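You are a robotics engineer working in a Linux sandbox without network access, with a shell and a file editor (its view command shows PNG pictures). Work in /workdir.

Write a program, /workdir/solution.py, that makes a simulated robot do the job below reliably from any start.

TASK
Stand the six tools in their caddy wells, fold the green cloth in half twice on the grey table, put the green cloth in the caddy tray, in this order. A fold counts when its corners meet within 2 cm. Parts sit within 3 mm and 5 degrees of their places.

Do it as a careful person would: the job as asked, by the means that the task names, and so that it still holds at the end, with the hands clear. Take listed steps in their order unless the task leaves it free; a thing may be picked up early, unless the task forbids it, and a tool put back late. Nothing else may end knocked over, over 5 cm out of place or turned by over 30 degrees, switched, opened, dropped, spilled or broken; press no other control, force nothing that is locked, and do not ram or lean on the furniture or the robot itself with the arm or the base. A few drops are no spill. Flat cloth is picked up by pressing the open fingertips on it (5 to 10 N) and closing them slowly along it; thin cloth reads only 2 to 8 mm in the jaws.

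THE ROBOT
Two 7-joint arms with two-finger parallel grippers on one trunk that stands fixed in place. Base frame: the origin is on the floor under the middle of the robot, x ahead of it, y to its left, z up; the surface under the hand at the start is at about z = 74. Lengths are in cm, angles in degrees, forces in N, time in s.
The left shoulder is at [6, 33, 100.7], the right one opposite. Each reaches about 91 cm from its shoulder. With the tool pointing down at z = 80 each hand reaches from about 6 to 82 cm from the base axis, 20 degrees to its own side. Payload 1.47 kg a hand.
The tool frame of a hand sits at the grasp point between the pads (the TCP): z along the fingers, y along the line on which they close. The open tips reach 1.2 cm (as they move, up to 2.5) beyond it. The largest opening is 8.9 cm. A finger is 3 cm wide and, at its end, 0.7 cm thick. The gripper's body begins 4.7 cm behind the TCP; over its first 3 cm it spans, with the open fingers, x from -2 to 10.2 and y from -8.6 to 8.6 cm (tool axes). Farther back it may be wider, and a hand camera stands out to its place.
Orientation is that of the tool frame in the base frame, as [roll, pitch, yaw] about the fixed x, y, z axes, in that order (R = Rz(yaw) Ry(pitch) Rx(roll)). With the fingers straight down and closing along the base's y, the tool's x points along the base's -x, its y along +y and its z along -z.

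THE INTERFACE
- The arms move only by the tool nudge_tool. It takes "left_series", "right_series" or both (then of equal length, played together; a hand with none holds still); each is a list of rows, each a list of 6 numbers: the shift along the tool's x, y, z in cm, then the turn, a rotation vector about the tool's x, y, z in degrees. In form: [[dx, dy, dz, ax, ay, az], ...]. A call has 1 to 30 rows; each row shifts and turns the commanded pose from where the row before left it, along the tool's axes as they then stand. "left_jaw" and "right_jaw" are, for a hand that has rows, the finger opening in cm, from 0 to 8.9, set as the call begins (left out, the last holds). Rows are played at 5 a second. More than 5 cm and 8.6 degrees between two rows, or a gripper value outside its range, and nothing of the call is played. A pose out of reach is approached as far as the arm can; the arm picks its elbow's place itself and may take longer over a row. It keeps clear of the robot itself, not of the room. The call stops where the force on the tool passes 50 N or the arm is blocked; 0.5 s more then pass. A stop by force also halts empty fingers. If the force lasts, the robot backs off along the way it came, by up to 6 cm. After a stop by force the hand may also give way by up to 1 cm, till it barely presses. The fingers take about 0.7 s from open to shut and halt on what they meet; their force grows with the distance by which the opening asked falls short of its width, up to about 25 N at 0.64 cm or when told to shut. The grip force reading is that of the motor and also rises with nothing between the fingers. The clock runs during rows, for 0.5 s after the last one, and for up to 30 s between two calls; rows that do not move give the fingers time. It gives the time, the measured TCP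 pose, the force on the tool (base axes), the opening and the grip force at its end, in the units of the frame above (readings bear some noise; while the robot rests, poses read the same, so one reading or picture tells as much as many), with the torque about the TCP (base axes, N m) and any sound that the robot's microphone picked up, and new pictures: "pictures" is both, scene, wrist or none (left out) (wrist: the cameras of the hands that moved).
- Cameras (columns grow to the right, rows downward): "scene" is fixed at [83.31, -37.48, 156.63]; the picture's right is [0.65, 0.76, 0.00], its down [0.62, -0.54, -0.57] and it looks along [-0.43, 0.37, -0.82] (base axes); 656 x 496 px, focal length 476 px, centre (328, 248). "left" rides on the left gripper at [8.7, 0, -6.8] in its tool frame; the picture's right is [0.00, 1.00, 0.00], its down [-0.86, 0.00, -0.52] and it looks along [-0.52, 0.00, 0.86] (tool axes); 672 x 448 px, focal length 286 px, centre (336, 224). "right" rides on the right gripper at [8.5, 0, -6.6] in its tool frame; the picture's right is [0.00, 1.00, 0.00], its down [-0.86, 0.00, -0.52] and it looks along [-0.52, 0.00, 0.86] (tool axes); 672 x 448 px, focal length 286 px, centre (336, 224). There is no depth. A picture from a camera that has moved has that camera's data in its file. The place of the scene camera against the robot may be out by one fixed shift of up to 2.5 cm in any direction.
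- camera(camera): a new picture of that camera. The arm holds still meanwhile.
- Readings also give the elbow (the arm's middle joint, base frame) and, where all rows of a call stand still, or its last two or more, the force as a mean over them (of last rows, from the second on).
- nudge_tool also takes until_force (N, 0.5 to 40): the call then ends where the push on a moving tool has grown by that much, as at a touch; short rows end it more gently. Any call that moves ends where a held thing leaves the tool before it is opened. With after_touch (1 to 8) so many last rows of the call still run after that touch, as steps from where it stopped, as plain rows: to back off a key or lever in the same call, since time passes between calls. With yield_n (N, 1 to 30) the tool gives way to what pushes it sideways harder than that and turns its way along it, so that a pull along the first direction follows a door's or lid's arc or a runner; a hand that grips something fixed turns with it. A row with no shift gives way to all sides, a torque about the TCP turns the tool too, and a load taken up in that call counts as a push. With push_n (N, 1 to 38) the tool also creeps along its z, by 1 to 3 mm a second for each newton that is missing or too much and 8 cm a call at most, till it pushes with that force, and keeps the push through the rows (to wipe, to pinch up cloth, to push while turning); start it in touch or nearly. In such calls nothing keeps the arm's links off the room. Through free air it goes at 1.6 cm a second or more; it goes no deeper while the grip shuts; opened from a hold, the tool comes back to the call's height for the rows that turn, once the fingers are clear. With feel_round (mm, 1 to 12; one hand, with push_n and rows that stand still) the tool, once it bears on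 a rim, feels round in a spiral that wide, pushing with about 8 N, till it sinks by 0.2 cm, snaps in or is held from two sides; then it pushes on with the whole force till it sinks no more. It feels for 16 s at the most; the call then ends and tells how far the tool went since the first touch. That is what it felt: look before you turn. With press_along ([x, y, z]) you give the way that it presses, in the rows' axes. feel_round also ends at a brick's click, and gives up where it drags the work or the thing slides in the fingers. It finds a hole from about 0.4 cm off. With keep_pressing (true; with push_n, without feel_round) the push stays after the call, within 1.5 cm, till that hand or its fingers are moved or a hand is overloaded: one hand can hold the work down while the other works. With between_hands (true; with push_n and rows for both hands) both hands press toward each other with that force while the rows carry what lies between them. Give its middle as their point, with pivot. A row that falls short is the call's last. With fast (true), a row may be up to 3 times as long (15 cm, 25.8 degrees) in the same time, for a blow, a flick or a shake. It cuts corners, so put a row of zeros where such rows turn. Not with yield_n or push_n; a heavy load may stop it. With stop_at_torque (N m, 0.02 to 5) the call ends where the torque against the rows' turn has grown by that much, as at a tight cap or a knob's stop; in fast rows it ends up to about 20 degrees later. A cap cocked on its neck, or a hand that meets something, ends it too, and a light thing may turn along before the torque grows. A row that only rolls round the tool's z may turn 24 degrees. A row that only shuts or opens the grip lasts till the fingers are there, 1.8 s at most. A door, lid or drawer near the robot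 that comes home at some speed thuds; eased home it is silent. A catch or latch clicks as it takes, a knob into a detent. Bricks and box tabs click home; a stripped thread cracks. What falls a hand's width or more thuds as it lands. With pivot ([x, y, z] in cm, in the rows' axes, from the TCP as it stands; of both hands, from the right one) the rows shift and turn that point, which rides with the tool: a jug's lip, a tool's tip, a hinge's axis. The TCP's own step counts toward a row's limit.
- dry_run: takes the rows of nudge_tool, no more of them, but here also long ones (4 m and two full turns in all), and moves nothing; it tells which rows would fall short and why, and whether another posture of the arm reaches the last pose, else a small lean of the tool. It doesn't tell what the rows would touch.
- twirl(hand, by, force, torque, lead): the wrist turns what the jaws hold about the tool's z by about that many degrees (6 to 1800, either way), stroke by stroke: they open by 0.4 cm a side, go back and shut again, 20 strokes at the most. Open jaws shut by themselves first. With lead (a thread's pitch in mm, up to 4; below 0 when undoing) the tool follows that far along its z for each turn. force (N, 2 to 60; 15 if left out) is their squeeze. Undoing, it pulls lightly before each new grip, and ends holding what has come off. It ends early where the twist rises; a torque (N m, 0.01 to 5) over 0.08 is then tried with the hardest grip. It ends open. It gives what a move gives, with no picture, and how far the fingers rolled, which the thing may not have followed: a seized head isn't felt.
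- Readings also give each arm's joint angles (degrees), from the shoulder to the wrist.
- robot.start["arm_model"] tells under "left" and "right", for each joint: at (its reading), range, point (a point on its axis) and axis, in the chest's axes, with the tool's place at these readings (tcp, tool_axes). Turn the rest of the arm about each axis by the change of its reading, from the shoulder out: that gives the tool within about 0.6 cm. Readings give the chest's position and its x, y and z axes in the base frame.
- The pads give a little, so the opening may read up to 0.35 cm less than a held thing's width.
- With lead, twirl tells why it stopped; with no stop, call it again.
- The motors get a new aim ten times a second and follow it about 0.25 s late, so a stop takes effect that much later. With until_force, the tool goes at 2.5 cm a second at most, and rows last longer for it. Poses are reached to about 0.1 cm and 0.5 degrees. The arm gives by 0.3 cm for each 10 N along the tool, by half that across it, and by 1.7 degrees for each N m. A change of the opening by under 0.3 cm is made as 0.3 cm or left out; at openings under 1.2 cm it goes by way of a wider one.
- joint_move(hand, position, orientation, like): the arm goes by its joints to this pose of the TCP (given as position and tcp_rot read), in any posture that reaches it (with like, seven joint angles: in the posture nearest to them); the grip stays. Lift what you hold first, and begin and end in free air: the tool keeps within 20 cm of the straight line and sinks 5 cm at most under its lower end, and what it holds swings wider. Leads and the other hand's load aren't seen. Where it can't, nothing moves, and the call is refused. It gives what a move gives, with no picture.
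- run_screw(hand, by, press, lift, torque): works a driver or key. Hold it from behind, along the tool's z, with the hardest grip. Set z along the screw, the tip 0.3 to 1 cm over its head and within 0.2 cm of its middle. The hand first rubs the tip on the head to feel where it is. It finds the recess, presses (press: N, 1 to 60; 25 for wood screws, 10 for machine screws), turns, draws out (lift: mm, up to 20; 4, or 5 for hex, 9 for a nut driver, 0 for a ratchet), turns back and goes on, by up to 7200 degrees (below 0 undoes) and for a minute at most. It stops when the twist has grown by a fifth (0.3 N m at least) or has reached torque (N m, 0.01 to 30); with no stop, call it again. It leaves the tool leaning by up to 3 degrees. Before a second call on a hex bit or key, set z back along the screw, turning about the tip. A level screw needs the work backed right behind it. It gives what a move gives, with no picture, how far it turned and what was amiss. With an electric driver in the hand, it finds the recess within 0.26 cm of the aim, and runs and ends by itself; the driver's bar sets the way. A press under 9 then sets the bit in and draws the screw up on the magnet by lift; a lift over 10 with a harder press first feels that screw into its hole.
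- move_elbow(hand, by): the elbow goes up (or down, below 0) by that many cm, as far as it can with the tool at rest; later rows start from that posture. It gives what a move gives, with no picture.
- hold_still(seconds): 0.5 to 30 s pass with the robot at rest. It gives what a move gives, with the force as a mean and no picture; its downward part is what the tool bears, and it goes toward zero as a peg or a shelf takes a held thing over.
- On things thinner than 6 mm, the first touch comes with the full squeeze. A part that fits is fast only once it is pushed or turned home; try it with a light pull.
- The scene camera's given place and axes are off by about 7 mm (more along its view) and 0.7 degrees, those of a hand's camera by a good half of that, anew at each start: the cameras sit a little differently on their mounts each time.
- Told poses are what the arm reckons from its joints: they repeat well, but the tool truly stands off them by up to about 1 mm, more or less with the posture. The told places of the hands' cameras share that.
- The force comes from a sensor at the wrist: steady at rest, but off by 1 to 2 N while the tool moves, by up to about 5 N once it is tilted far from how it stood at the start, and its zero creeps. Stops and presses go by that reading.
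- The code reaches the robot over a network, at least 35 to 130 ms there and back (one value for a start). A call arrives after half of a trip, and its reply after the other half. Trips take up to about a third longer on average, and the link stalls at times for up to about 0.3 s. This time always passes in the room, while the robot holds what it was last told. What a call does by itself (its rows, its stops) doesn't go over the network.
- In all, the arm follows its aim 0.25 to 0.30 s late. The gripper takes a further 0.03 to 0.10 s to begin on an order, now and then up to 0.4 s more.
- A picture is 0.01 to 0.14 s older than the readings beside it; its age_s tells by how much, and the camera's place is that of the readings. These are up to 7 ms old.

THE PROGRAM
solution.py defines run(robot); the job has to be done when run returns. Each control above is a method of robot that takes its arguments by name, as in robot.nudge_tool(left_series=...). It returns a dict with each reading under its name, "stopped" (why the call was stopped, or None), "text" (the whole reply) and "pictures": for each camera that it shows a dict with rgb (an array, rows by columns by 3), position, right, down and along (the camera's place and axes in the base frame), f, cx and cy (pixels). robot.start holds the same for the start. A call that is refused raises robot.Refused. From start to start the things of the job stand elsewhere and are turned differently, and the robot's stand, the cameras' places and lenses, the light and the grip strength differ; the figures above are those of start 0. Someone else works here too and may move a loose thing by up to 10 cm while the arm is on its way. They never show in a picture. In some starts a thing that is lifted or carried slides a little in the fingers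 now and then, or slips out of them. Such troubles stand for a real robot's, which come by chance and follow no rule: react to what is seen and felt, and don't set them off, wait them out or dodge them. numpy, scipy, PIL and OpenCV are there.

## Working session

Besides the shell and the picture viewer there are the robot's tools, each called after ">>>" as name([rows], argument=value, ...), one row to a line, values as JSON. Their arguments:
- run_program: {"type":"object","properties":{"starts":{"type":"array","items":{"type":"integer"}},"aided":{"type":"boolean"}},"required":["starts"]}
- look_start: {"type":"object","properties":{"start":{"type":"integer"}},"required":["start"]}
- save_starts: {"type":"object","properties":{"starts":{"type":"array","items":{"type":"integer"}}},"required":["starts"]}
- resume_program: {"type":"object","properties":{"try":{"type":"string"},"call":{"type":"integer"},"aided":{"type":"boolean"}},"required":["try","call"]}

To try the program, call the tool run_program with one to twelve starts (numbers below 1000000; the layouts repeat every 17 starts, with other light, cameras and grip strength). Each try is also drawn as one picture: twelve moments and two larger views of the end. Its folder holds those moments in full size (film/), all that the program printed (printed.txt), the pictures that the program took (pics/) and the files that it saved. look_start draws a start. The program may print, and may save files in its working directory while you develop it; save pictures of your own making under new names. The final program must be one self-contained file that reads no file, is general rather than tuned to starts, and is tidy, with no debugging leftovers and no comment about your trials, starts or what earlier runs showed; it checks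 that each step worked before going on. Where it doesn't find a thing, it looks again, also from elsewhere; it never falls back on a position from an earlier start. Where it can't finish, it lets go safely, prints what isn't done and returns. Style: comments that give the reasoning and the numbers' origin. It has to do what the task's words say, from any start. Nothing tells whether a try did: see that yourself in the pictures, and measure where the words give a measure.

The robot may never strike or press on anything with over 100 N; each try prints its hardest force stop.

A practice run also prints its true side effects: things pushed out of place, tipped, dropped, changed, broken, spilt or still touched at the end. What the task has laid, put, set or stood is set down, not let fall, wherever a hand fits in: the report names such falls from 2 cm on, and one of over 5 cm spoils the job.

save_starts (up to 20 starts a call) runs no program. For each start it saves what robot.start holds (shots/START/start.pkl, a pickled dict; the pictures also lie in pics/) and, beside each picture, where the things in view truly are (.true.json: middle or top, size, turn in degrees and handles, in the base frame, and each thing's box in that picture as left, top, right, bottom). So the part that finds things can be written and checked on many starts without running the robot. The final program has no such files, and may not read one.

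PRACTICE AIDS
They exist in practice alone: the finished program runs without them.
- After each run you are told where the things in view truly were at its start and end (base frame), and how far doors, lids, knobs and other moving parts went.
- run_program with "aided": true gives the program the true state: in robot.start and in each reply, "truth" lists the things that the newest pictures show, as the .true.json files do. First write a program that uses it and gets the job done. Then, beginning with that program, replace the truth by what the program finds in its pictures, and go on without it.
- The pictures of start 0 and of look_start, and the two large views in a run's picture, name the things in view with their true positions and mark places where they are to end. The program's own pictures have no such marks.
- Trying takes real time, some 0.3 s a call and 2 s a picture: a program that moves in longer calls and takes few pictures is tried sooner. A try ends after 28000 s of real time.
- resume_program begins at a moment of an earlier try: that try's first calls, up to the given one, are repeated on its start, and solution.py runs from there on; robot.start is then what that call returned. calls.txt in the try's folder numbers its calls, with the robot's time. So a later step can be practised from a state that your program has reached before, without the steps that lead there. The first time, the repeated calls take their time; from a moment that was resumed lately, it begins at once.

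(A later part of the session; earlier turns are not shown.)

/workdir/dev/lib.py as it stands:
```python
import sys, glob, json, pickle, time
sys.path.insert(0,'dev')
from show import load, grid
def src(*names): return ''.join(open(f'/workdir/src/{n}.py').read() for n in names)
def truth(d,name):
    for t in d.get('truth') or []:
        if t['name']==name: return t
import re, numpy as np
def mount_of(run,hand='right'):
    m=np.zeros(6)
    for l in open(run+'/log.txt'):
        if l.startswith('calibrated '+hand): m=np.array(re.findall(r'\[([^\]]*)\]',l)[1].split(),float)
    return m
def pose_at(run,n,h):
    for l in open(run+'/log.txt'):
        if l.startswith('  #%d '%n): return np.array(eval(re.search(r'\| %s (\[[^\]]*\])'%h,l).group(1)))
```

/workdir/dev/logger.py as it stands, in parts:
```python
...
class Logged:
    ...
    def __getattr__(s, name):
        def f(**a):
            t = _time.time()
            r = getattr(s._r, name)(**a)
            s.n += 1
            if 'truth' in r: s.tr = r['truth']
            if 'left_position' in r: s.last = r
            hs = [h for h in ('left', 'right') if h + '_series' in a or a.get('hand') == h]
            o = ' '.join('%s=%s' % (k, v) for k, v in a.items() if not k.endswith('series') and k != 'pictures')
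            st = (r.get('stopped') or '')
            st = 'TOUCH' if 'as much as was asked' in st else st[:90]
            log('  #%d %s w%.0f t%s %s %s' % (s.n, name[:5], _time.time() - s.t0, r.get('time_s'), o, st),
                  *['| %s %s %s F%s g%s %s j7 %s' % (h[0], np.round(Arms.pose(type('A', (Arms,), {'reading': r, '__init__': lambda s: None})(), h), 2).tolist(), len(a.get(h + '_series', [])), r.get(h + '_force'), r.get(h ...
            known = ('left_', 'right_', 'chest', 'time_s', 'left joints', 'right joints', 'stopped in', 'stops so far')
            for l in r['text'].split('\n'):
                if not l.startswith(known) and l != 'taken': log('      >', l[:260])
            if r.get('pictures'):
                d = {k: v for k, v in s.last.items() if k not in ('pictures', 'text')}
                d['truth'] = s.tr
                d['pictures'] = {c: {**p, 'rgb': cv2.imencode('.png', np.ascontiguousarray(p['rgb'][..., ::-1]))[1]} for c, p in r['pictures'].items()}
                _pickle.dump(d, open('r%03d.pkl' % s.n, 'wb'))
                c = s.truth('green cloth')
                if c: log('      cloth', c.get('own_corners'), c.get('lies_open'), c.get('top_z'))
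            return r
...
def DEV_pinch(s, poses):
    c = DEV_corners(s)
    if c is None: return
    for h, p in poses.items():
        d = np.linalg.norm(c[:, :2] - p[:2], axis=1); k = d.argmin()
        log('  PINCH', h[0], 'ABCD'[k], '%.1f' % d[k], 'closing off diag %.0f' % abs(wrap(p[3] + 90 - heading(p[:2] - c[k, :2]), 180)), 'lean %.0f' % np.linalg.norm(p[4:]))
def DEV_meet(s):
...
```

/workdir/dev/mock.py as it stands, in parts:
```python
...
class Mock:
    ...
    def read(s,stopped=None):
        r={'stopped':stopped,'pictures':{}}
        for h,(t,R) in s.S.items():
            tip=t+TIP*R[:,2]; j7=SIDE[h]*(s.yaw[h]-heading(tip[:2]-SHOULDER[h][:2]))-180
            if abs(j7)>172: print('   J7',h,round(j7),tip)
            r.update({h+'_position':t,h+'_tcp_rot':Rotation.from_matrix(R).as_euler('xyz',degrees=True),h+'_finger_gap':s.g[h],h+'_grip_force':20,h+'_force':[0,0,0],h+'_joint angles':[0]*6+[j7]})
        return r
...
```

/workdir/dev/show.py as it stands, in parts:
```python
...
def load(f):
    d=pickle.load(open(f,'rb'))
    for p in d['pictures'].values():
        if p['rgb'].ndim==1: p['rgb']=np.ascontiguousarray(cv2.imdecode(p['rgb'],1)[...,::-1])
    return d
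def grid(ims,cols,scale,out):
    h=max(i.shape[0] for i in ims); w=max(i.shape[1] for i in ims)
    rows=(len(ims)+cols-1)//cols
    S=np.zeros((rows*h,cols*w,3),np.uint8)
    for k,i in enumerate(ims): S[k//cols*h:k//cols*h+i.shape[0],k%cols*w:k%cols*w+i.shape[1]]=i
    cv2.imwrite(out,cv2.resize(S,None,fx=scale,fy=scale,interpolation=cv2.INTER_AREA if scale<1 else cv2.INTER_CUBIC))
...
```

```bash
cd /workdir && cat dev/m_ear.py | cut -c1-220; grep -l "EAR\|ear " runs/*/log.txt | cut -d/ -f2 | cut -d_ -f1 | uniq -c; for d in runs/049*; do echo $d; grep -E '== spread|  ears|PINCH|STRETCH|flaw' $d/log.txt | cut -c1-110 | sed 's/closing off diag/off/' | awk '{printf "%s%s", (/== spread/?"":" |"), $0; if (/STRETCH/) printf "\n"}' | sed -E 's/ +/ /g; s/([0-9]\.[0-9][0-9])[0-9]+/\1/g' | cut -c1-260; echo; done
```

```text
BIAS = 0.15; FOLD1 = (4.5, 8)
def diag(c, k):
    C = DEV_corners(c); return C[k], c.inward[k]
def hand_pose(c, point, inward, z):
    opts = [free_yaw('right', point, heading(inward) + t) for t in (90, -90)]
    yaw = max(opts, key=lambda o: min(o[1], 40) - 0.01 * abs(o[0] - c.arms.pose('right')[3]) - 5 * max(0, 1 - hand_clearance(pose(point, z, o[0]), 4.5, c.hands.balls)))[0]
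    return pose(point, z, yaw)
def see(c, k, label):
    """close look straight down; the outermost edge along the diagonal and the true tip"""
    T, inward = diag(c, k)
    yaw = hand_pose(c, T[:2], inward, TABLE)[3]
    p = aimed(on_level(T[:2], TABLE), 82, yaw, off=12); here = c.arms.pose('right')
    c.place.go(right=[at_height(here, max(here[2], 78)), p] if dist(here[:2], p[:2]) < 14 else c.place.way_to('right', p), jaw=0 , rest=1, look=True)
    o = Outline(c.place.view('right'), TABLE + 0.4); T = DEV_corners(c)[k]
    pts = o.points[o.seen & (np.linalg.norm(o.points - T[:2], axis=1) < 6)]
    on = (pts - T[:2]) @ inward; e = on.min(); front = pts[on < e + 0.5]
    width = np.ptp(front @ across(inward))
    log('** %s %s depth %.1f z %.1f width %.1f #%d' % ('ABCD'[k], label, -e, T[2] - TABLE, width, c.arms.robot.n))
    edge = front.mean(axis=0); edge = edge + (e - (edge - T[:2]) @ inward) * inward
    return T, edge, -e, width
def make(c, k):
    T, inward = diag(c, k); arms = c.arms
    p = hand_pose(c, T[:2] + c.rng.choice([2.3, 2.7]) * inward, inward, TABLE)
    c.place.go(right=c.place.way_to('right', at_height(p, TABLE + 3)), jaw=3.8)
    arms.move(right=at_height(p, TABLE - 0.5), step=0.45, until_force=3)
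    arms.stay(['right'], 2, push_n=5); arms.stay(['right'], 1, jaw=0, push_n=5)
    arms.move(right=[at_height(p, TABLE + 1.5), pose(p[:2] - 1.5 * inward, TABLE + 0.6, p[3], -25 * inward)], step=1)
    arms.stay(['right'], 1, jaw=1.5)
    arms.move(right=[pose(p[:2] - 4 * inward, TABLE + 0.9, p[3], -25 * inward), pose(p[:2] - 4 * inward, TABLE + 4, p[3])], step=1.5)
def over(c, point, inward, z):
    p = hand_pose(c, point, inward, z); here = c.arms.pose('right')
    c.place.go(right=[at_height(p, max(min(here[2], 80), TABLE + 3)), p], jaw=0, step=2); return p
def topple(c, edge, inward):
    p = over(c, edge - 1.2 * inward, inward, TABLE + 1.3)
    c.arms.move(right=pose(edge + 1.6 * inward, TABLE + 0.1, p[3]), step=0.4, until_force=4)
    c.arms.move(right=at_height(c.arms.pose('right'), TABLE + 3), step=1.5)
def pin(c, T, edge, inward, push):
    p = over(c, T[:2] - 0.3 * inward, inward, TABLE + 2)
    c.arms.move(right=at_height(p, TABLE - 0.5), step=0.45, until_force=1.5)
    c.arms.stay(['right'], 2, push_n=push)
    c.arms.move(right=c.arms.pose('right') + pose(2.5 * inward, 0, 0), step=0.3, push_n=push)
    c.arms.move(right=at_height(c.arms.pose('right'), TABLE + 3), step=1.5)
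def comb(c, edge, inward, h):
    p = over(c, edge + 4.5 * inward, inward, TABLE + 1.8)
    c.arms.move(right=at_height(p, TABLE - 0.5), step=0.3, until_force=1.5)
    z = c.arms.pose('right')[2]; log('   touch z', z, c.arms.force('right'))
    c.arms.move(right=[at_height(p, z + h), pose(edge - 1.2 * inward, z + h, p[3])], step=0.8)
    c.arms.move(right=pose(edge - 1.6 * inward, z - 0.5, p[3]), step=0.2, until_force=4)
    c.arms.move(right=at_height(c.arms.pose('right'), TABLE + 3), step=1.5)
def survey(c):
    o = c.hands.look(0); box = o.box(RIGHT); DEV_state(c, o, box)
    C = DEV_corners(c)
    c.inward = [-unit(np.sign((p[:2] - box.middle) @ box.axes.T) @ box.axes) for p in C]
    return o, box
def relay(c, o, box, flip, tips):
    ends = [min(o.corners, key=lambda k: dist(k.point, box.to_base(np.array(e) * 15.7))) for e in ((-1, -1), (1, -1))]
    hold = Hold(c.hands, o, *ends); hold.by_side = not tips
    least, ease, poses = hold.plan()
    if least < -4: log('** no hold'); return
    c.spreading.force_way = 1 if flip else -1
    c.spreading.lay_out(o, hold, poses); c.spreading.force_way = None
def guarded(c, f, *a):
    try: return f(c, *a)
    except (ValueError, TypeError, IndexError) as e: log("SETBACK code", repr(e))
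    except Setback as s:
        log('SETBACK', s); c.hands.put_down()
        if 'get there' in str(s):
            for h in HANDS: c.place.straighten(h); c.place.park(h)
def is_ear(depth, width): return depth > 0.45 or width > 1.9
def under_trial(c, k):
    T, edge, depth, width = see(c, k, 'as is')
    if not is_ear(depth, width):
        make(c, k); T, edge, depth, width = see(c, k, 'made')
    kind = c.rng.choice(['pin2', 'pin6', 'topple'])
    for n in range(3):
        if not is_ear(depth, width): break
        if T[2] > TABLE + 0.35: comb(c, edge, c.inward[k], 0.15); name = 'comb'
        elif kind == 'topple' or depth < 0.5: topple(c, edge, c.inward[k]); name = 'topple'
        else: pin(c, T, edge, c.inward[k], int(kind[3])); name = kind
        T, edge, depth, width = see(c, k, name)
    if not is_ear(depth, width):
        make(c, k); see(c, k, 'made')
def comb_trial(c, k):
    T, edge, depth, width = see(c, k, 'flipped')
    h = c.rng.choice([0.1, 0.25])
    for n in range(2):
        if not is_ear(depth, width): break
        comb(c, edge, c.inward[k], h)
        T, edge, depth, width = see(c, k, 'comb%.2f' % h)
def run(robot):
    rng = np.random.default_rng(int(abs(sum(robot.start['left_joint angles']) * 100 + sum(robot.start['right_position']) * 1000)))
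    place = Workplace(Logged(robot)); place.find_caddy()
    for t in place.tools:
        tr = place.arms.robot.truth(t.name)
        if tr: t.foot = on_level(tr['centre'][:2], FLOOR)
    place.calibrate('right')
    c = ClothWork(place); c.rng = rng
    global RIDGE, LEAN, HOVER, SWAY
    SWAY = rng.choice([1.5, 2.5]); log("LAND", SWAY)
    RIDGE = rng.choice([5, 6.5]); LEAN = rng.choice([0, 8]); HOVER = 0.4 + 0.02 * LEAN
    for k in range(6):
        o, box = survey(c)
        if o.area > 930 or k == 5: break
        guarded(c, lambda c: c.spreading.step(o))
    for k in (1, 3): guarded(c, under_trial, k)
    o, box = survey(c); tips = rng.random() < 0.5; log('** flip', 'tips' if tips else 'side')
    guarded(c, relay, o, box, True, tips)
    o, box = survey(c)
    for k in (1, 3): guarded(c, comb_trial, k)
    o, box = survey(c)
    guarded(c, lambda c: c.spreading.step(o))
    c.allowed = 3
    for k in range(3):
        o, box = survey(c)
        if (ends := c.middle_line(o)) is not None: guarded(c, lambda c: c.fold_once(o, ends))
        else: guarded(c, lambda c: c.spreading.step(o))
        if c.folds: break
    else: return
    o = c.hands.look(1); box = o.box(c.fold_way); DEV_state(c, o, box); log('** variant', RIDGE, LEAN); guarded(c, lambda c: c.fold_again(o, box))
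    o = c.hands.look(2); DEV_state(c, o, o.box(c.fold_way))
      6 006
      1 025
      3 028
      1 029
      1 032
      1 036
      1 044
      1 045
      1 046
runs/049_start102
== spread 259 84 | PINCH l A 3.7 off 44 lean 0 | PINCH r C 2.6 off 69 lean 0 |STRETCH 30.92 0.24 0.28 -1 tips
== spread 531 105 | PINCH l A 4.8 off 8 lean 0 | PINCH r B 3.1 off 10 lean 0 |STRETCH 19.64 0.24 0.24 1 side
 | ears A0.6/0.8 B0.3/0.5 C0.5/0.0 D0.6/0.4== spread 952 124 | flaw [31.1 31.37 31.06 30.47] [0.38 0.83 0.51 0.05] 0.9 | PINCH l D 3.3 off 3 lean 0 | PINCH r C 4.1 off 2 lean 0 |STRETCH 21.00 0.24 0.24 -1 side
 | ears A0.4/0.7 B0.2/0.4 C0.9/0.4 D2.0/1.0== spread 992 143 | flaw [31.68 31.14 32.07 31.85] [1.03 0.68 0.36 0.41] 1.1 | PINCH l A 3.9 off 15 lean 0 | PINCH r B 3.8 off 14 lean 0 |STRETCH 20.99 0.24 0.24 1 side
 | ears A0.4/0.6 B0.2/0.4 C1.0/0.5 D1.3/0.7== spread 989 162 | flaw [31.75 31.57 31.79 31.3 ] [0.74 0.64 0.35 0.53] 1.3 | PINCH l D 14.7 off 2 lean 0 | PINCH r C 15.3 off 3 lean 0 | PINCH r B 9.1 off 39 lean 0 | PINCH r D 8.0 off 45 lean 0

runs/049_start103
== spread 185 84 | PINCH l A 2.6 off 27 lean 8 | PINCH r C 3.7 off 25 lean 0 |STRETCH 36.51 0.29 0.19 -1 tips
== spread 558 109 | PINCH r A 12.9 off 52 lean 0== spread 562 116 | PINCH l B 3.5 off 11 lean 0 | PINCH r C 4.2 off 12 lean 0 |STRETCH 21.00 0.29 0.29 1 side
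 | ears A0.8/0.6 B0.5/0.5 C0.2/0.2 D0.5/0.5== spread 986 137 | flaw [31.74 31.64 31.51 31.38] [0.63 0.48 0.21 0.49] 0.9 | PINCH l B 15.5 off 2 lean 0 | PINCH r D 15.5 off 2 lean 0 | PINCH r D 9.0 off 38 lean 0 | PINCH r B 9.1 off 37 lean 0

runs/049_start104
== spread 240 84 | PINCH l A 3.6 off 43 lean 0 | PINCH r C 3.1 off 72 lean 0 |STRETCH 34.04 0.2 0.28 -1 tips
== spread 543 103 | PINCH l A 5.0 off 6 lean 0 | PINCH r B 2.9 off 7 lean 0 |STRETCH 21.02 0.24 0.24 1 side
 | ears A0.6/0.8 B0.8/0.3 C0.1/0.0 D0.2/0.2== spread 954 124 | flaw [31.53 31.58 30.36 30.28] [0.24 0.82 0.29 0.04] 0.9 | PINCH l D 3.7 off 11 lean 0 | PINCH r C 3.9 off 10 lean 0 |STRETCH 20.91 0.24 0.24 -1 side
 | ears A0.7/0.8 B0.6/0.2 C0.5/0.3 D0.3/0.1== spread 982 143 | flaw [31.11 31.61 31.96 31.65] [0.09 0.83 0.2 0.32] 1.1 | PINCH l A 15.5 off 4 lean 0 | PINCH r B 15.2 off 3 lean 0 | PINCH r B 8.9 off 37 lean 0 | PINCH r B 8.8 off 33 lean 0 | PINCH r A 9.2 off 4

runs/049_start105
== spread 242 83 | PINCH l B 3.1 off 11 lean 0 | PINCH r C 3.0 off 67 lean 0 |STRETCH 30.60 0.23 0.81 -1 tips
== spread 550 102 | PINCH r B 10.5 off 13 lean 0== spread 549 109 | PINCH l A 4.6 off 7 lean 0 | PINCH r B 3.7 off 6 lean 0 |STRETCH 21.23 0.21 0.23 1 side
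 | ears A0.5/0.4 B0.4/0.4 C0.3/0.1 D0.3/0.4== spread 970 128 | flaw [29.52 31.56 32.16 31.69] [0.35 0.37 0.45 0.13] 0.9 | PINCH l D 3.8 off 8 lean 0 | PINCH r C 4.7 off 4 lean 0 |STRETCH 19.75 0.23 0.21 -1 side
 | ears A0.6/0.4 B0.6/0.6 C2.6/0.2 D0.7/0.6== spread 939 147 | flaw [31.47 31.52 31.85 28.19] [0.56 0.4 0.61 0.25] 1.1 | PINCH l A 4.0 off 6 lean 0 | PINCH r B 3.8 off 5 lean 0 |STRETCH 21.10 0.23 0.23 1 side
 | ears A0.4/0.4 B0.3/0.3 C2.6/0.3 D0.5/0.4== spread 934 168 | flaw [31.22 31.89 31.75 27.7 ] [0.37 0.4 0.28 0.26] 1.3 | PINCH l A 3.9 off 6 lean 0 | PINCH r D 3.8 off 12 lean 0 |STRETCH 21.06 0.23 0.23 -1 side
 | ears A0.4/0.4 B0.1/0.2 C0.5/0.2 D0.4/0.3== spread 994 187 | flaw [31.62 31.94 31.06 31.4 ] [0.37 0.18 0.17 0.28] 1.5 | PINCH l A 15.7 off 5 lean 0 | PINCH r D 15.2 off 2 lean 0 | PINCH r D 8.9 off 33 lean 0 | PINCH r D 9.3 off 50 lean 0

runs/049_start106
== spread 206 85 | PINCH l B 3.7 off 20 lean 0 | PINCH r C 3.6 off 29 lean 0 |STRETCH 21.10 0.28 0.23 1 tips
== spread 763 103 | PINCH r B 13.6 off 16 lean 0== spread 844 111 | PINCH r B 9.7 off 31 lean 0 | ears A0.2/0.0 B0.3/0.3 C0.1/0.4 D10.0/7.2== spread 896 118 | PINCH l A 4.1 off 10 lean 0 | PINCH r B 3.7 off 7 lean 0 |STRETCH 20.92 0.28 0.23 -1 side
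 | ears A0.4/0.2 B0.6/0.4 C0.1/0.3 D2.2/1.2== spread 985 137 | flaw [31.41 30.67 31.9 31.7 ] [0.24 1.16 0.34 0.44] 0.9 | PINCH l A 4.2 off 9 lean 0 | PINCH r B 4.4 off 4 lean 0 |STRETCH 20.88 0.23 0.23 -1 side
 | ears A0.7/0.4 B0.5/0.1 C0.1/0.3 D0.4/0.4== spread 984 163 | flaw [31.36 31.07 31.86 31.63] [0.37 0.39 0.3 0.13] 1.1 | PINCH l D 15.3 off 2 lean 0 | PINCH r B 15.9 off 5 lean 0 | PINCH r B 9.6 off 37 lean 0 | PINCH r B 8.0 off 29 lean 0 | PINCH r B 6.9 off 2
== spread 464 242 | PINCH l D 0.8 off 89 lean 0 | PINCH r C 2.9 off 81 lean 0== spread 224 256 | PINCH l B 1.9 off 25 lean 26 | PINCH r C 4.0 off 25 lean 0 |STRETCH 20.42 0.39 0.44 1 tips
== spread 328 274 | PINCH r B 5.2 off 42 lean 0== spread 344 282 | PINCH l A 8.1 off 22 lean 0 | PINCH r B 1.8 off 14 lean 0 |STRETCH 19.45 0.28 0.28 1 tips
== spread 219 306 | PINCH r D 3.9 off 79 lean 0== spread 223 314 | PINCH l A 1.7 off 35 lean 0 | PINCH r C 4.0 off 13 lean 0 |STRETCH 15.92 0.23 0.37 1 tips
== spread 270 333 | PINCH r A 4.4 off 81 lean 0== spread 295 340 | PINCH l A 9.8 off 55 lean 0 | PINCH r C 0.8 off 21 lean 0 |STRETCH 24.63 0.23 0.39 1 tips
== spread 242 358 | PINCH r D 3.0 off 87 lean 0

runs/049_start107
== spread 231 85 | PINCH l A 4.5 off 70 lean 0 | PINCH r C 3.2 off 69 lean 0 |STRETCH 36.83 0.24 0.24 -1 tips
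== spread 499 104 | PINCH l A 4.0 off 12 lean 0 | PINCH r B 2.9 off 10 lean 0 |STRETCH 21.15 0.29 0.29 1 side
 | ears A0.7/0.5 B0.7/0.5 C0.3/0.0 D0.8/0.5== spread 960 132 | flaw [31.53 31.44 31.04 30.7 ] [0.51 0.48 0.54 0.04] 0.9 | PINCH l A 15.5 off 5 lean 0 | PINCH r B 14.7 off 6 lean 0 | PINCH r B 9.3 off 40 lean 0 | PINCH r D 9.3 off 40 lean 0

runs/049_start109
== spread 216 86 | PINCH l A 3.4 off 69 lean 0 | PINCH r C 3.2 off 65 lean 0 |STRETCH 36.21 0.24 0.2 -1 tips
== spread 468 105 | PINCH l D 1.9 off 18 lean 6 | PINCH r C 4.4 off 24 lean 0 |STRETCH 21.05 0.24 0.24 1 side
== spread 821 124 | PINCH l D 3.8 off 10 lean 0 | PINCH r A 4.3 off 7 lean 0 |STRETCH 20.90 0.27 0.2 -1 side
 | ears A0.3/0.5 B0.2/0.4 C0.6/0.3 D0.1/0.0== spread 978 143 | flaw [30.97 31.21 31.28 31.57] [0.02 0.31 0.45 0.52] 0.9 | PINCH l D 15.5 off 4 lean 0 | PINCH r B 15.5 off 2 lean 0 | PINCH r B 9.1 off 40 lean 0 | PINCH r D 9.5 off 44 lean 0

runs/049_start111
== spread 223 83 | PINCH l A 3.5 off 49 lean 0 | PINCH r C 2.9 off 62 lean 0 |STRETCH 23.79 0.31 0.29 1 tips
== spread 550 101 | PINCH l D 0.8 off 65 lean 22 | PINCH r B 3.0 off 71 lean 0 |STRETCH 29.85 0.23 0.16 -1 tips
== spread 639 121 | PINCH l C 4.0 off 9 lean 28 | PINCH r B 4.1 off 6 lean 0 |STRETCH 20.99 0.29 0.29 1 side
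 | ears A0.1/0.2 B0.6/0.4 C1.9/0.6 D3.4/1.8== spread 957 142 | flaw [30.9 30.31 31.17 30.77] [1.8 0.61 0.4 0.15] 0.9 | PINCH l D 2.3 off 45 lean 0 | PINCH r A 4.6 off 5 lean 0 |STRETCH 20.81 0.23 0.23 -1 side
 | ears A1.3/0.3 B0.3/0.4 C1.1/0.9 D2.3/0.2== spread 952 161 | flaw [31.01 30.95 31.93 26.7 ] [0.19 0.9 0.37 0.32] 1.1 | PINCH l C 2.9 off 13 lean 14 | PINCH r B 4.4 off 12 lean 0 |STRETCH 20.96 0.23 0.23 1 side
 | ears A0.3/0.5 B0.3/0.1 C1.5/0.9 D2.3/1.2== spread 972 180 | flaw [31.22 31.22 31.82 30.26] [1.16 0.89 0.12 0.53] 1.3 | PINCH l D 1.8 off 32 lean 0 | PINCH r A 4.5 off 5 lean 0 |STRETCH 20.81 0.23 0.29 -1 side
 | ears A1.2/0.0 B0.3/0.1 C0.9/0.6 D2.1/1.0== spread 974 199 | flaw [31.56 31.31 31.75 29.83] [1.01 0.65 0.13 0.04] 1.5 | PINCH l C 3.1 off 12 lean 18 | PINCH r B 4.7 off 10 lean 0 |STRETCH 19.62 0.23 0.23 1 side
 | ears A0.4/0.5 B1.7/0.2 C1.4/0.8 D2.2/1.1== spread 960 218 | flaw [31.27 29.78 30.95 30.46] [1.12 0.81 0.2 0.46] 1.7 | PINCH l C 5.6 off 3 lean 10 | PINCH r D 1.1 off 36 lean 0 |STRETCH 19.82 0.23 0.23 -1 side
 | ears A0.1/0.3 B0.8/0.2 C1.2/0.9 D1.9/1.2== spread 945 237 | flaw [31.04 30.85 30.44 31.23] [0.87 0.16 0.29 1.18] 1.9 | PINCH l C 14.7 off 3 lean 0 | PINCH r D 13.3 off 1 lean 0 | PINCH r D 7.7 off 39 lean 0 | PINCH r D 8.1 off 37 lean 0

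runs/049_start114
== spread 203 83 | PINCH l A 3.1 off 37 lean 4 | PINCH r C 2.7 off 71 lean 0 |STRETCH 30.69 0.29 0.24 -1 tips
== spread 567 110 | PINCH l A 4.4 off 9 lean 0 | PINCH r B 4.1 off 12 lean 0 |STRETCH 20.95 0.24 0.24 1 side
 | ears A0.4/0.6 B0.2/0.3 C0.8/0.1 D0.6/0.4== spread 973 129 | flaw [31.54 31.44 31.35 30.83] [0.41 0.61 0.35 0.15] 0.9 | PINCH l D 15.5 off 1 lean 0 | PINCH r C 15.2 off 6 lean 0 | PINCH r B 9.7 off 43 lean 0 | PINCH r D 9.1 off 44 lean 0

runs/049_start115
== spread 233 85 | PINCH l D 3.1 off 68 lean 0 | PINCH r C 3.4 off 47 lean 0 |STRETCH 15.16 0.24 0.24 1 tips
== spread 526 103 | PINCH l A 3.0 off 65 lean 0 | PINCH r C 2.4 off 44 lean 0 |STRETCH 35.54 0.24 0.36 -1 tips
== spread 435 121 | PINCH l A 4.1 off 48 lean 0 | PINCH r D 3.1 off 65 lean 0 |STRETCH 22.27 0.4 0.2 1 tips
== spread 833 141 | PINCH l B 3.6 off 6 lean 0 | PINCH r C 4.0 off 7 lean 0 |STRETCH 20.94 0.28 0.28 -1 side
 | ears A0.5/0.0 B0.5/0.4 C0.5/0.6 D2.8/1.4== spread 973 160 | flaw [30.76 30.18 31.49 31.84] [0.42 0.02 1.44 0.64] 0.9 | PINCH l B 4.1 off 7 lean 0 | PINCH r C 4.2 off 9 lean 0 |STRETCH 20.95 0.24 0.28 -1 side
 | ears A0.4/0.1 B0.5/0.4 C0.3/0.6 D1.9/1.2== spread 981 180 | flaw [30.99 30.62 31.42 31.68] [0.41 0.11 1.18 0.57] 1.1 | PINCH l B 4.1 off 8 lean 0 | PINCH r C 4.3 off 10 lean 0 |STRETCH 20.95 0.32 0.28 -1 side
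 | ears A0.4/0.0 B0.4/0.4 C0.5/0.6 D2.0/1.3== spread 983 199 | flaw [31.17 30.69 31.52 31.7 ] [0.35 0.03 1.31 0.59] 1.3 | PINCH l A 3.4 off 19 lean 0 | PINCH r B 4.5 off 9 lean 0 |STRETCH 20.99 0.28 0.2 -1 side
 | ears A0.2/0.1 B0.3/0.4 C0.4/0.6 D2.5/1.5== spread 968 218 | flaw [31.13 31.44 31.07 31.45] [0.1 1.47 0.6 0.37] 1.5 | PINCH l A 4.2 off 11 lean 0 | PINCH r B 4.4 off 8 lean 0 |STRETCH 20.92 0.24 0.2 -1 side
 | ears A0.4/0.2 B0.3/0.5 C0.3/0.6 D2.3/1.3== spread 970 237 | flaw [30.92 31.34 31.62 30.99] [0.15 1.3 0.55 0.54] 1.7 | PINCH l D 14.0 off 4 lean 0 | PINCH r C 15.5 off 7 lean 0 | PINCH r B 9.0 off 38 lean 0 | PINCH r D 6.7 off 35 lean 0

runs/049_start116
== spread 260 84 | PINCH l A 3.2 off 48 lean 0 | PINCH r C 3.2 off 62 lean 0 |STRETCH 30.97 0.12 0.25 -1 tips
== spread 625 111 | PINCH l A 3.9 off 6 lean 0 | PINCH r B 3.9 off 7 lean 0 |STRETCH 20.91 0.25 0.25 1 side
 | ears A0.7/0.5 B0.8/0.3 C0.3/0.1 D0.7/0.4== spread 984 130 | flaw [31.52 31.46 31.23 31.08] [0.42 0.46 0.32 0.12] 0.9 | PINCH l A 15.4 off 4 lean 0 | PINCH r B 14.8 off 6 lean 0 | PINCH r B 9.6 off 39 lean 0 | PINCH r D 8.4 off 38 lean 0

runs/049_start118
== spread 193 85 | PINCH l B 5.2 off 20 lean 0 | PINCH r C 3.8 off 28 lean 0 |STRETCH 23.44 0.24 0.4 1 tips
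== spread 787 105 | PINCH r B 10.6 off 32 lean 0== spread 836 112 | PINCH l A 4.4 off 5 lean 0 | PINCH r B 3.9 off 6 lean 0 |STRETCH 20.88 0.24 0.24 -1 side
 | ears A0.1/0.2 B0.4/0.4 C0.3/0.5 D3.2/0.9== spread 974 131 | flaw [29.43 31.15 32.23 31.57] [0.2 0.9 0.46 0.45] 0.9 | PINCH l A 4.3 off 10 lean 0 | PINCH r B 4.0 off 9 lean 0 |STRETCH 20.94 0.29 0.29 -1 side
 | ears A1.1/0.6 B0.4/0.5 C0.2/0.4 D2.4/1.5== spread 953 150 | flaw [30.88 31.37 31.91 29.5 ] [0.58 1.47 0.38 0.52] 1.1 | PINCH l D 1.1 off 37 lean 0 | PINCH r C 5.5 off 3 lean 0 |STRETCH 20.93 0.32 0.29 1 side
 | ears A0.6/0.3 B0.4/0.5 C2.8/0.1 D2.2/1.3== spread 940 169 | PINCH l A 3.2 off 9 lean 0 | PINCH r B 3.7 off 10 lean 0 |STRETCH 20.86 0.29 0.24 -1 side
 | ears A0.2/0.2 B0.3/0.4 C0.3/0.3 D2.3/1.3== spread 990 188 | flaw [31.71 31.24 31.86 31.33] [0.16 1.31 0.26 0.44] 1.3 | PINCH l A 4.2 off 10 lean 0 | PINCH r B 4.0 off 11 lean 0 |STRETCH 20.91 0.29 0.29 -1 side
 | ears A0.9/0.6 B0.4/0.5 C0.1/0.3 D2.2/1.2== spread 970 207 | flaw [31.02 31.68 31.83 29.85] [0.59 1.17 0.27 0.49] 1.5 | PINCH l D 2.0 off 25 lean 0 | PINCH r C 5.3 off 3 lean 0 |STRETCH 20.96 0.29 0.24 1 side
 | ears A0.6/0.4 B0.4/0.5 C3.1/0.4 D2.3/1.3== spread 936 226 | PINCH l A 3.5 off 8 lean 0 | PINCH r B 3.8 off 9 lean 0 |STRETCH 20.90 0.24 0.29 -1 side
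 | ears A0.1/0.0 B0.3/0.4 C0.3/0.4 D2.3/1.2== spread 990 245 | flaw [31.42 31.43 31.9 31.31] [0.04 1.25 0.37 0.45] 1.7 | PINCH l D 14.0 off 2 lean 0 | PINCH r B 15.9 off 2 lean 0 | PINCH r C 9.6 off 44 lean 0 | PINCH r D 7.2 off 51 lean 0
```

```bash
cd /workdir && R=$(grep -l "comb0\|topple\|pin2" runs/*/log.txt | cut -d/ -f2 | cut -d_ -f1 | uniq); echo $R; for r in $R; do for d in runs/${r}_*; do echo -n "${d#runs/}: "; grep -E '^\*\* [ABCD] |flip' $d/log.txt | sed -E 's/^\*\* //; s/depth //; s/ z / z/; s/ width / w/; s/ #[0-9]+//' | tr '\n' '|'; echo; done; done
```

```text
033
033_start0: B as is -0.2 z1.2 w2.1|B comb -0.2 z1.1 w2.1|B comb -0.3 z0.8 w1.4|B made -0.2 z0.1 w1.9|D as is 0.1 z0.2 w1.3|D made 0.1 z0.3 w1.1|D made 0.1 z0.2 w1.0|flip tips|B flipped 0.1 z2.3 w6.4|B comb0.10 0.0 z1.1 w1.2|D flipped 3.0 z0.5 w1.4|D comb0.25 1.6 z0.7 w1.3|D comb0.25 1.7 z0.7 w1.2|
033_start1: B as is -0.1 z0.1 w1.3|B made -0.0 z0.1 w1.3|B made 0.0 z0.1 w1.3|D as is -0.0 z0.1 w1.3|D made -0.0 z0.1 w1.4|D made -0.1 z0.1 w1.3|flip side|B flipped 0.1 z0.1 w1.3|D flipped 4.6 z1.0 w4.0|D comb0.25 2.9 z0.8 w5.4|D comb0.25 2.4 z1.6 w2.8|
033_start10: B as is 0.1 z0.1 w1.6|B made 0.1 z0.1 w1.3|B made 0.1 z0.1 w1.4|D as is -0.1 z0.2 w1.2|D made -0.1 z0.1 w1.3|D made -0.2 z0.1 w0.9|flip tips|B flipped 0.6 z0.1 w2.0|B comb0.25 0.2 z0.1 w5.9|B comb0.25 1.1 z0.1 w2.8|D flipped 3.2 z1.3 w1.3|D comb0.25 1.5 z2.1 w1.2|D comb0.25 0.0 z2.1 w1.1|
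033_start11: B as is -0.2 z0.1 w1.1|B made -0.1 z0.1 w1.3|B made -0.2 z0.1 w1.3|D as is 0.0 z0.3 w1.2|D made 0.1 z0.1 w1.1|D made 0.0 z0.1 w1.4|flip tips|B flipped -0.1 z0.1 w1.3|D flipped 0.0 z0.1 w1.4|
033_start14: B as is 3.4 z0.5 w2.2|B comb 1.5 z0.6 w2.5|B comb 0.4 z-1.1 w1.9|B topple 0.5 z-1.1 w1.8|D as is 5.3 z0.5 w1.6|D comb 5.0 z0.4 w3.5|D comb 4.6 z0.3 w5.5|D pin2 5.1 z0.2 w2.6|flip tips|B flipped -0.1 z0.2 w2.2|B comb0.10 -0.2 z0.2 w1.8|D flipped -0.1 z0.6 w1.4|
033_start15: B as is 0.2 z0.8 w1.1|B made 0.1 z0.3 w1.5|B made 0.1 z0.1 w1.4|D as is -0.2 z0.2 w1.1|D made -0.2 z0.1 w1.3|D made -0.2 z0.1 w1.2|flip tips|B flipped 3.4 z0.1 w4.1|B comb0.25 5.1 z0.1 w2.8|B comb0.25 5.3 z0.1 w2.7|D flipped 3.6 z0.1 w4.5|D comb0.25 3.5 z0.1 w3.5|D comb0.25 3.6 z0.1 w3.4|
033_start2: B as is -0.0 z0.1 w1.1|B made -0.0 z0.1 w1.1|B made 0.0 z0.1 w1.2|D as is -0.1 z0.1 w1.2|D made -0.1 z0.1 w1.3|D made -0.0 z0.1 w1.2|flip side|B flipped 0.2 z2.0 w5.4|B comb0.25 -0.0 z1.3 w1.4|D flipped 2.7 z0.5 w1.8|D comb0.10 2.7 z0.5 w1.2|D comb0.10 2.7 z0.5 w1.1|
033_start3: B as is -0.0 z0.2 w1.2|B made -0.0 z0.1 w1.4|B made -0.0 z0.1 w1.2|D as is -0.1 z0.1 w1.3|D made -0.1 z0.3 w1.2|D made -0.1 z0.1 w1.4|flip tips|B flipped 6.0 z1.1 w0.4|B comb0.25 5.2 z0.5 w0.4|B comb0.25 5.1 z0.5 w0.4|D flipped -0.1 z2.5 w6.2|D comb0.10 -0.2 z0.9 w1.3|
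033_start5: B as is 0.0 z1.4 w0.7|B made 0.0 z0.4 w1.1|B made 0.0 z0.3 w1.5|D as is -0.2 z0.1 w1.1|D made -0.1 z0.1 w1.3|D made -0.1 z0.1 w1.3|flip side|B flipped -0.0 z0.3 w1.5|D flipped -0.1 z0.1 w1.3|
033_start6: B as is -0.2 z0.3 w1.1|B made -0.2 z0.1 w2.8|B topple -0.2 z0.1 w1.1|B made -0.1 z0.1 w1.0|D as is 0.1 z0.1 w1.2|D made 0.2 z0.1 w1.1|D made 0.1 z0.1 w1.0|flip tips|B flipped 0.9 z2.4 w6.6|B comb0.10 -0.1 z2.2 w1.2|D flipped 4.4 z0.5 w5.5|D comb0.10 2.9 z0.7 w3.5|D comb0.10 2.7 z0.8 w3.4|
033_start7: B as is 0.1 z0.1 w1.1|B made 0.1 z0.1 w1.4|B made 0.1 z0.4 w1.1|D as is -0.3 z0.4 w1.2|D made -0.2 z0.1 w1.5|D made -0.2 z0.1 w1.4|flip tips|B flipped 0.1 z0.5 w1.2|D flipped -0.2 z0.1 w1.4|
033_start8: B as is -0.2 z0.1 w1.3|B made -0.3 z0.1 w1.4|B made -0.3 z0.1 w1.2|D as is 1.0 z0.1 w3.2|D pin6 1.1 z0.1 w3.2|D pin6 0.9 z0.1 w3.1|D pin6 1.0 z0.1 w3.1|flip side|B flipped -0.3 z0.1 w1.2|D flipped 1.0 z0.1 w3.1|D comb0.10 0.9 z0.1 w3.2|D comb0.10 0.7 z0.1 w3.2|
```

```bash
cd /workdir && S=330 python3 dev/crop.py 5 049_start111:142,161,180,199,237 049_start115:160,180,199,218,237 049_start118:131,150,188,226,245
```

```text
15
```

View /workdir/viz/a.png

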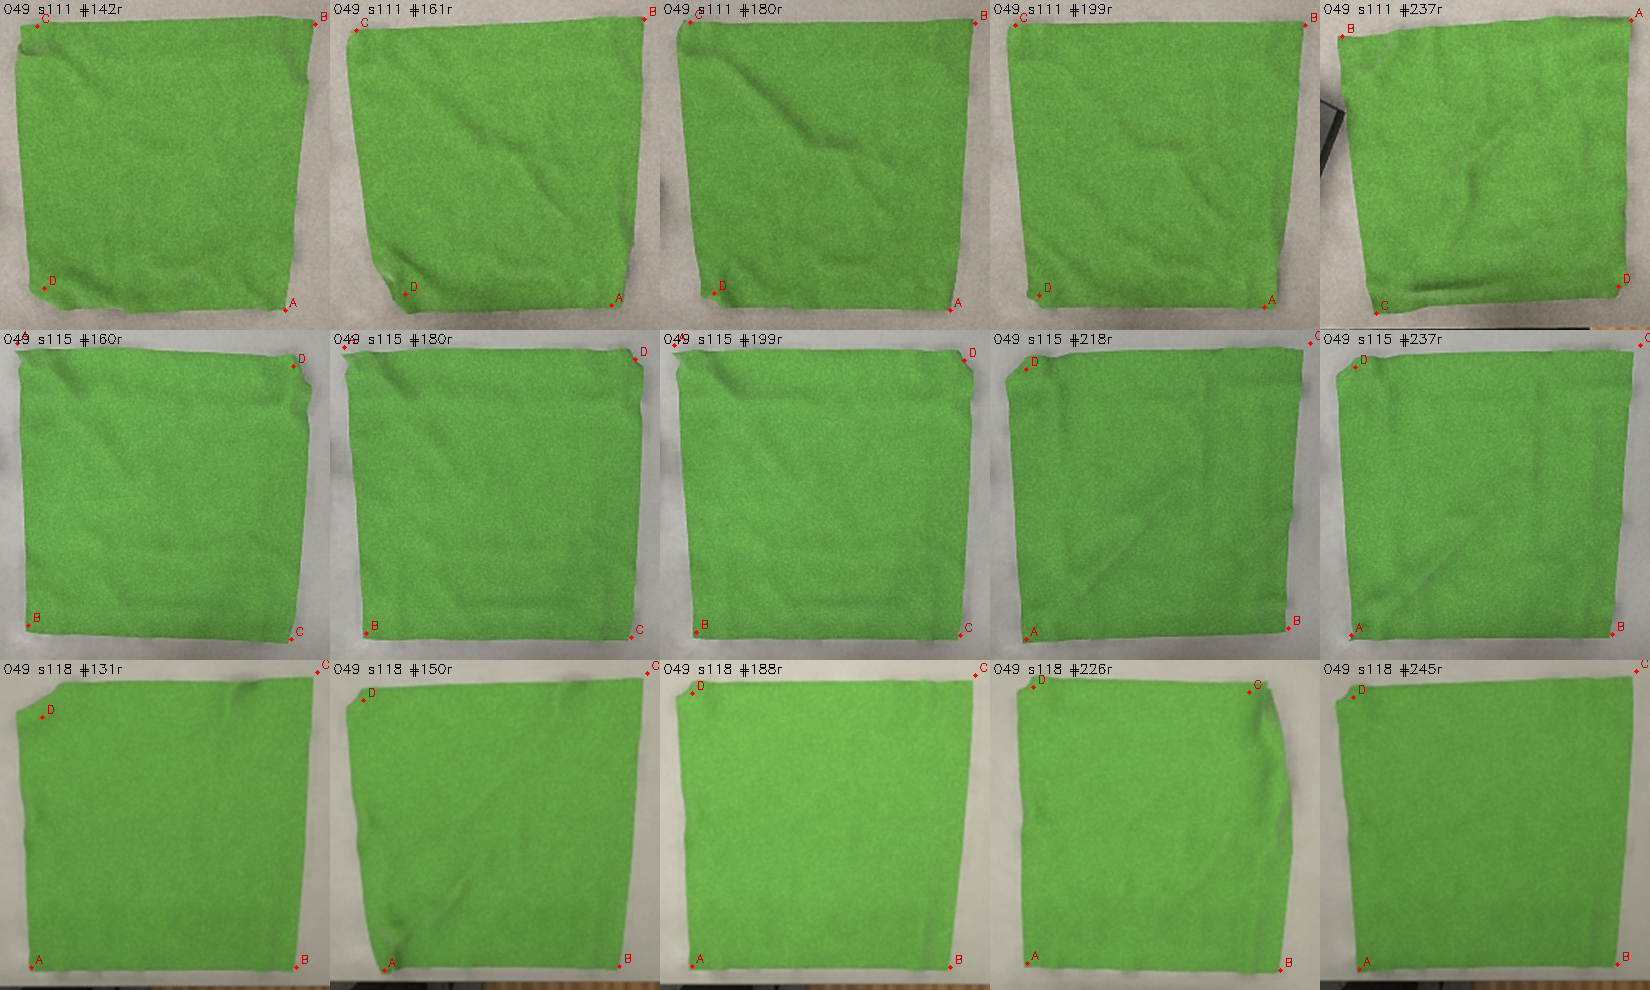

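```bash
cd /workdir && cat dev/lib.py && cat > dev/earz.py <<'E'
from lib import *
import cv2
ims=[]
for a in sys.argv[1:]:
    run,k,calls=a.split(':'); k='ABCD'.index(k); lo,hi=map(int,calls.split('-'))
    for f in sorted(glob.glob(f'runs/{run}/r*.pkl')):
        n=int(f[-7:-4])
        if not lo<=n<=hi: continue
        d=load(f); t=truth(d,'green cloth')
        if not t: continue
        C=np.array(t['own_corners'])[k]
        for cam,p in d['pictures'].items():
            v=C-p['position']; z=v@p['along']; q=np.array([p['cx'],p['cy']])+p['f']*np.array([v@p['right'],v@p['down']])/z
            if 0<z<26 and 20<q[0]<650 and 20<q[1]<430:
                s=300/(8*p['f']/z); M=np.array([[s,0,150-s*q[0]],[0,s,150-s*q[1]]])
                im=cv2.warpAffine(np.ascontiguousarray(p['rgb'][...,::-1]),M,(300,300),flags=cv2.INTER_CUBIC); im=np.clip(im*1.3,0,255).astype(np.uint8)
                cv2.circle(im,(150,150),2,(0,0,255),-1); cv2.putText(im,f'{run[9:]} #{n}{cam[0]} z{C[2]-74:.2f}',(3,13),0,0.45,(0,0,0),1); ims.append(im)
        print(run[9:],n,np.round(np.array(t['own_corners'])[:,2]-74,2).tolist(),end='; ')
grid(ims[:20],5,1,'viz/a.png'); print(len(ims))
E
python3 dev/earz.py 049_start111:D:80-250 049_start115:D:130-250 049_start118:D:80-260
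```

```text
import sys, glob, json, pickle, time
sys.path.insert(0,'dev')
from show import load, grid
def src(*names): return ''.join(open(f'/workdir/src/{n}.py').read() for n in names)
def truth(d,name):
    for t in d.get('truth') or []:
        if t['name']==name: return t
import re, numpy as np
def mount_of(run,hand='right'):
    m=np.zeros(6)
    for l in open(run+'/log.txt'):
        if l.startswith('calibrated '+hand): m=np.array(re.findall(r'\[([^\]]*)\]',l)[1].split(),float)
    return m
def pose_at(run,n,h):
    for l in open(run+'/log.txt'):
        if l.startswith('  #%d '%n): return np.array(eval(re.search(r'\| %s (\[[^\]]*\])'%h,l).group(1)))
111 80 [0.1, 0.1, 0.1, 0.5]; 111 81 [0.1, 0.1, 0.1, 0.5]; 111 83 [0.1, 0.1, 0.1, 0.5]; 111 84 [0.1, 0.1, 0.1, 0.5]; 111 101 [0.1, 0.1, 0.6, 0.1]; 111 102 [0.1, 0.1, 0.6, 0.1]; 111 119 [0.1, 0.1, 0.1, 0.1]; 111 120 [0.1, 0.1, 0.1, 0.1]; 111 121 [0.1, 0.1, 0.1, 0.1]; 111 122 [0.1, 0.1, 0.1, 0.1]; 111 142 [0.1, 0.1, 0.1, 0.1]; 111 143 [0.1, 0.1, 0.1, 0.1]; 111 161 [0.1, 0.1, 0.1, 0.1]; 111 162 [0.1, 0.1, 0.1, 0.1]; 111 180 [0.1, 0.2, 0.1, 0.1]; 111 181 [0.1, 0.2, 0.1, 0.1]; 111 199 [0.1, 0.2, 0.1, 0.1]; 111 200 [0.1, 0.2, 0.1, 0.1]; 111 218 [0.1, 0.1, 0.1, 0.1]; 111 219 [0.1, 0.1, 0.1, 0.1]; 111 237 [0.1, 0.1, 0.5, 0.1]; 111 238 [0.1, 0.1, 0.5, 0.1]; 115 141 [0.2, 0.1, 0.1, 0.1]; 115 142 [0.2, 0.1, 0.1, 0.1]; 115 160 [0.4, 0.1, 0.1, 0.1]; 115 161 [0.4, 0.1, 0.1, 0.1]; 115 180 [0.4, 0.2, 0.1, 0.1]; 115 181 [0.4, 0.2, 0.1, 0.1]; 115 199 [0.5, 0.2, 0.1, 0.1]; 115 200 [0.5, 0.2, 0.1, 0.1]; 115 218 [0.5, 0.1, 0.1, 0.1]; 115 219 [0.5, 0.1, 0.1, 0.1]; 115 237 [1.2, 0.1, 0.2, 0.1]; 115 238 [1.2, 0.1, 0.2, 0.1]; 118 82 [0.1, 0.1, 0.1, 0.1]; 118 83 [0.1, 0.1, 0.1, 0.1]; 118 85 [0.1, 0.1, 0.1, 0.1]; 118 86 [0.1, 0.1, 0.1, 0.1]; 118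 105 [0.2, 0.1, 0.1, 1.0]; 118 106 [0.2, 0.1, 0.1, 1.0]; 118 112 [0.1, 0.1, 0.1, 0.8]; 118 113 [0.1, 0.1, 0.1, 0.8]; 118 131 [0.1, 0.2, 0.1, 0.1]; 118 132 [0.1, 0.2, 0.1, 0.1]; 118 150 [0.1, 0.2, 0.1, 0.1]; 118 151 [0.1, 0.2, 0.1, 0.1]; 118 169 [0.9, 0.2, 0.2, 0.1]; 118 170 [0.9, 0.2, 0.2, 0.1]; 118 188 [0.4, 0.3, 0.1, 0.1]; 118 189 [0.4, 0.3, 0.1, 0.1]; 118 207 [0.1, 0.3, 0.1, 0.1]; 118 208 [0.1, 0.3, 0.1, 0.1]; 118 226 [0.8, 0.3, 0.1, 0.1]; 118 227 [0.8, 0.3, 0.1, 0.1]; 118 245 [0.3, 0.3, 0.1, 0.1]; 118 246 [0.3, 0.3, 0.1, 0.1]; 14
```

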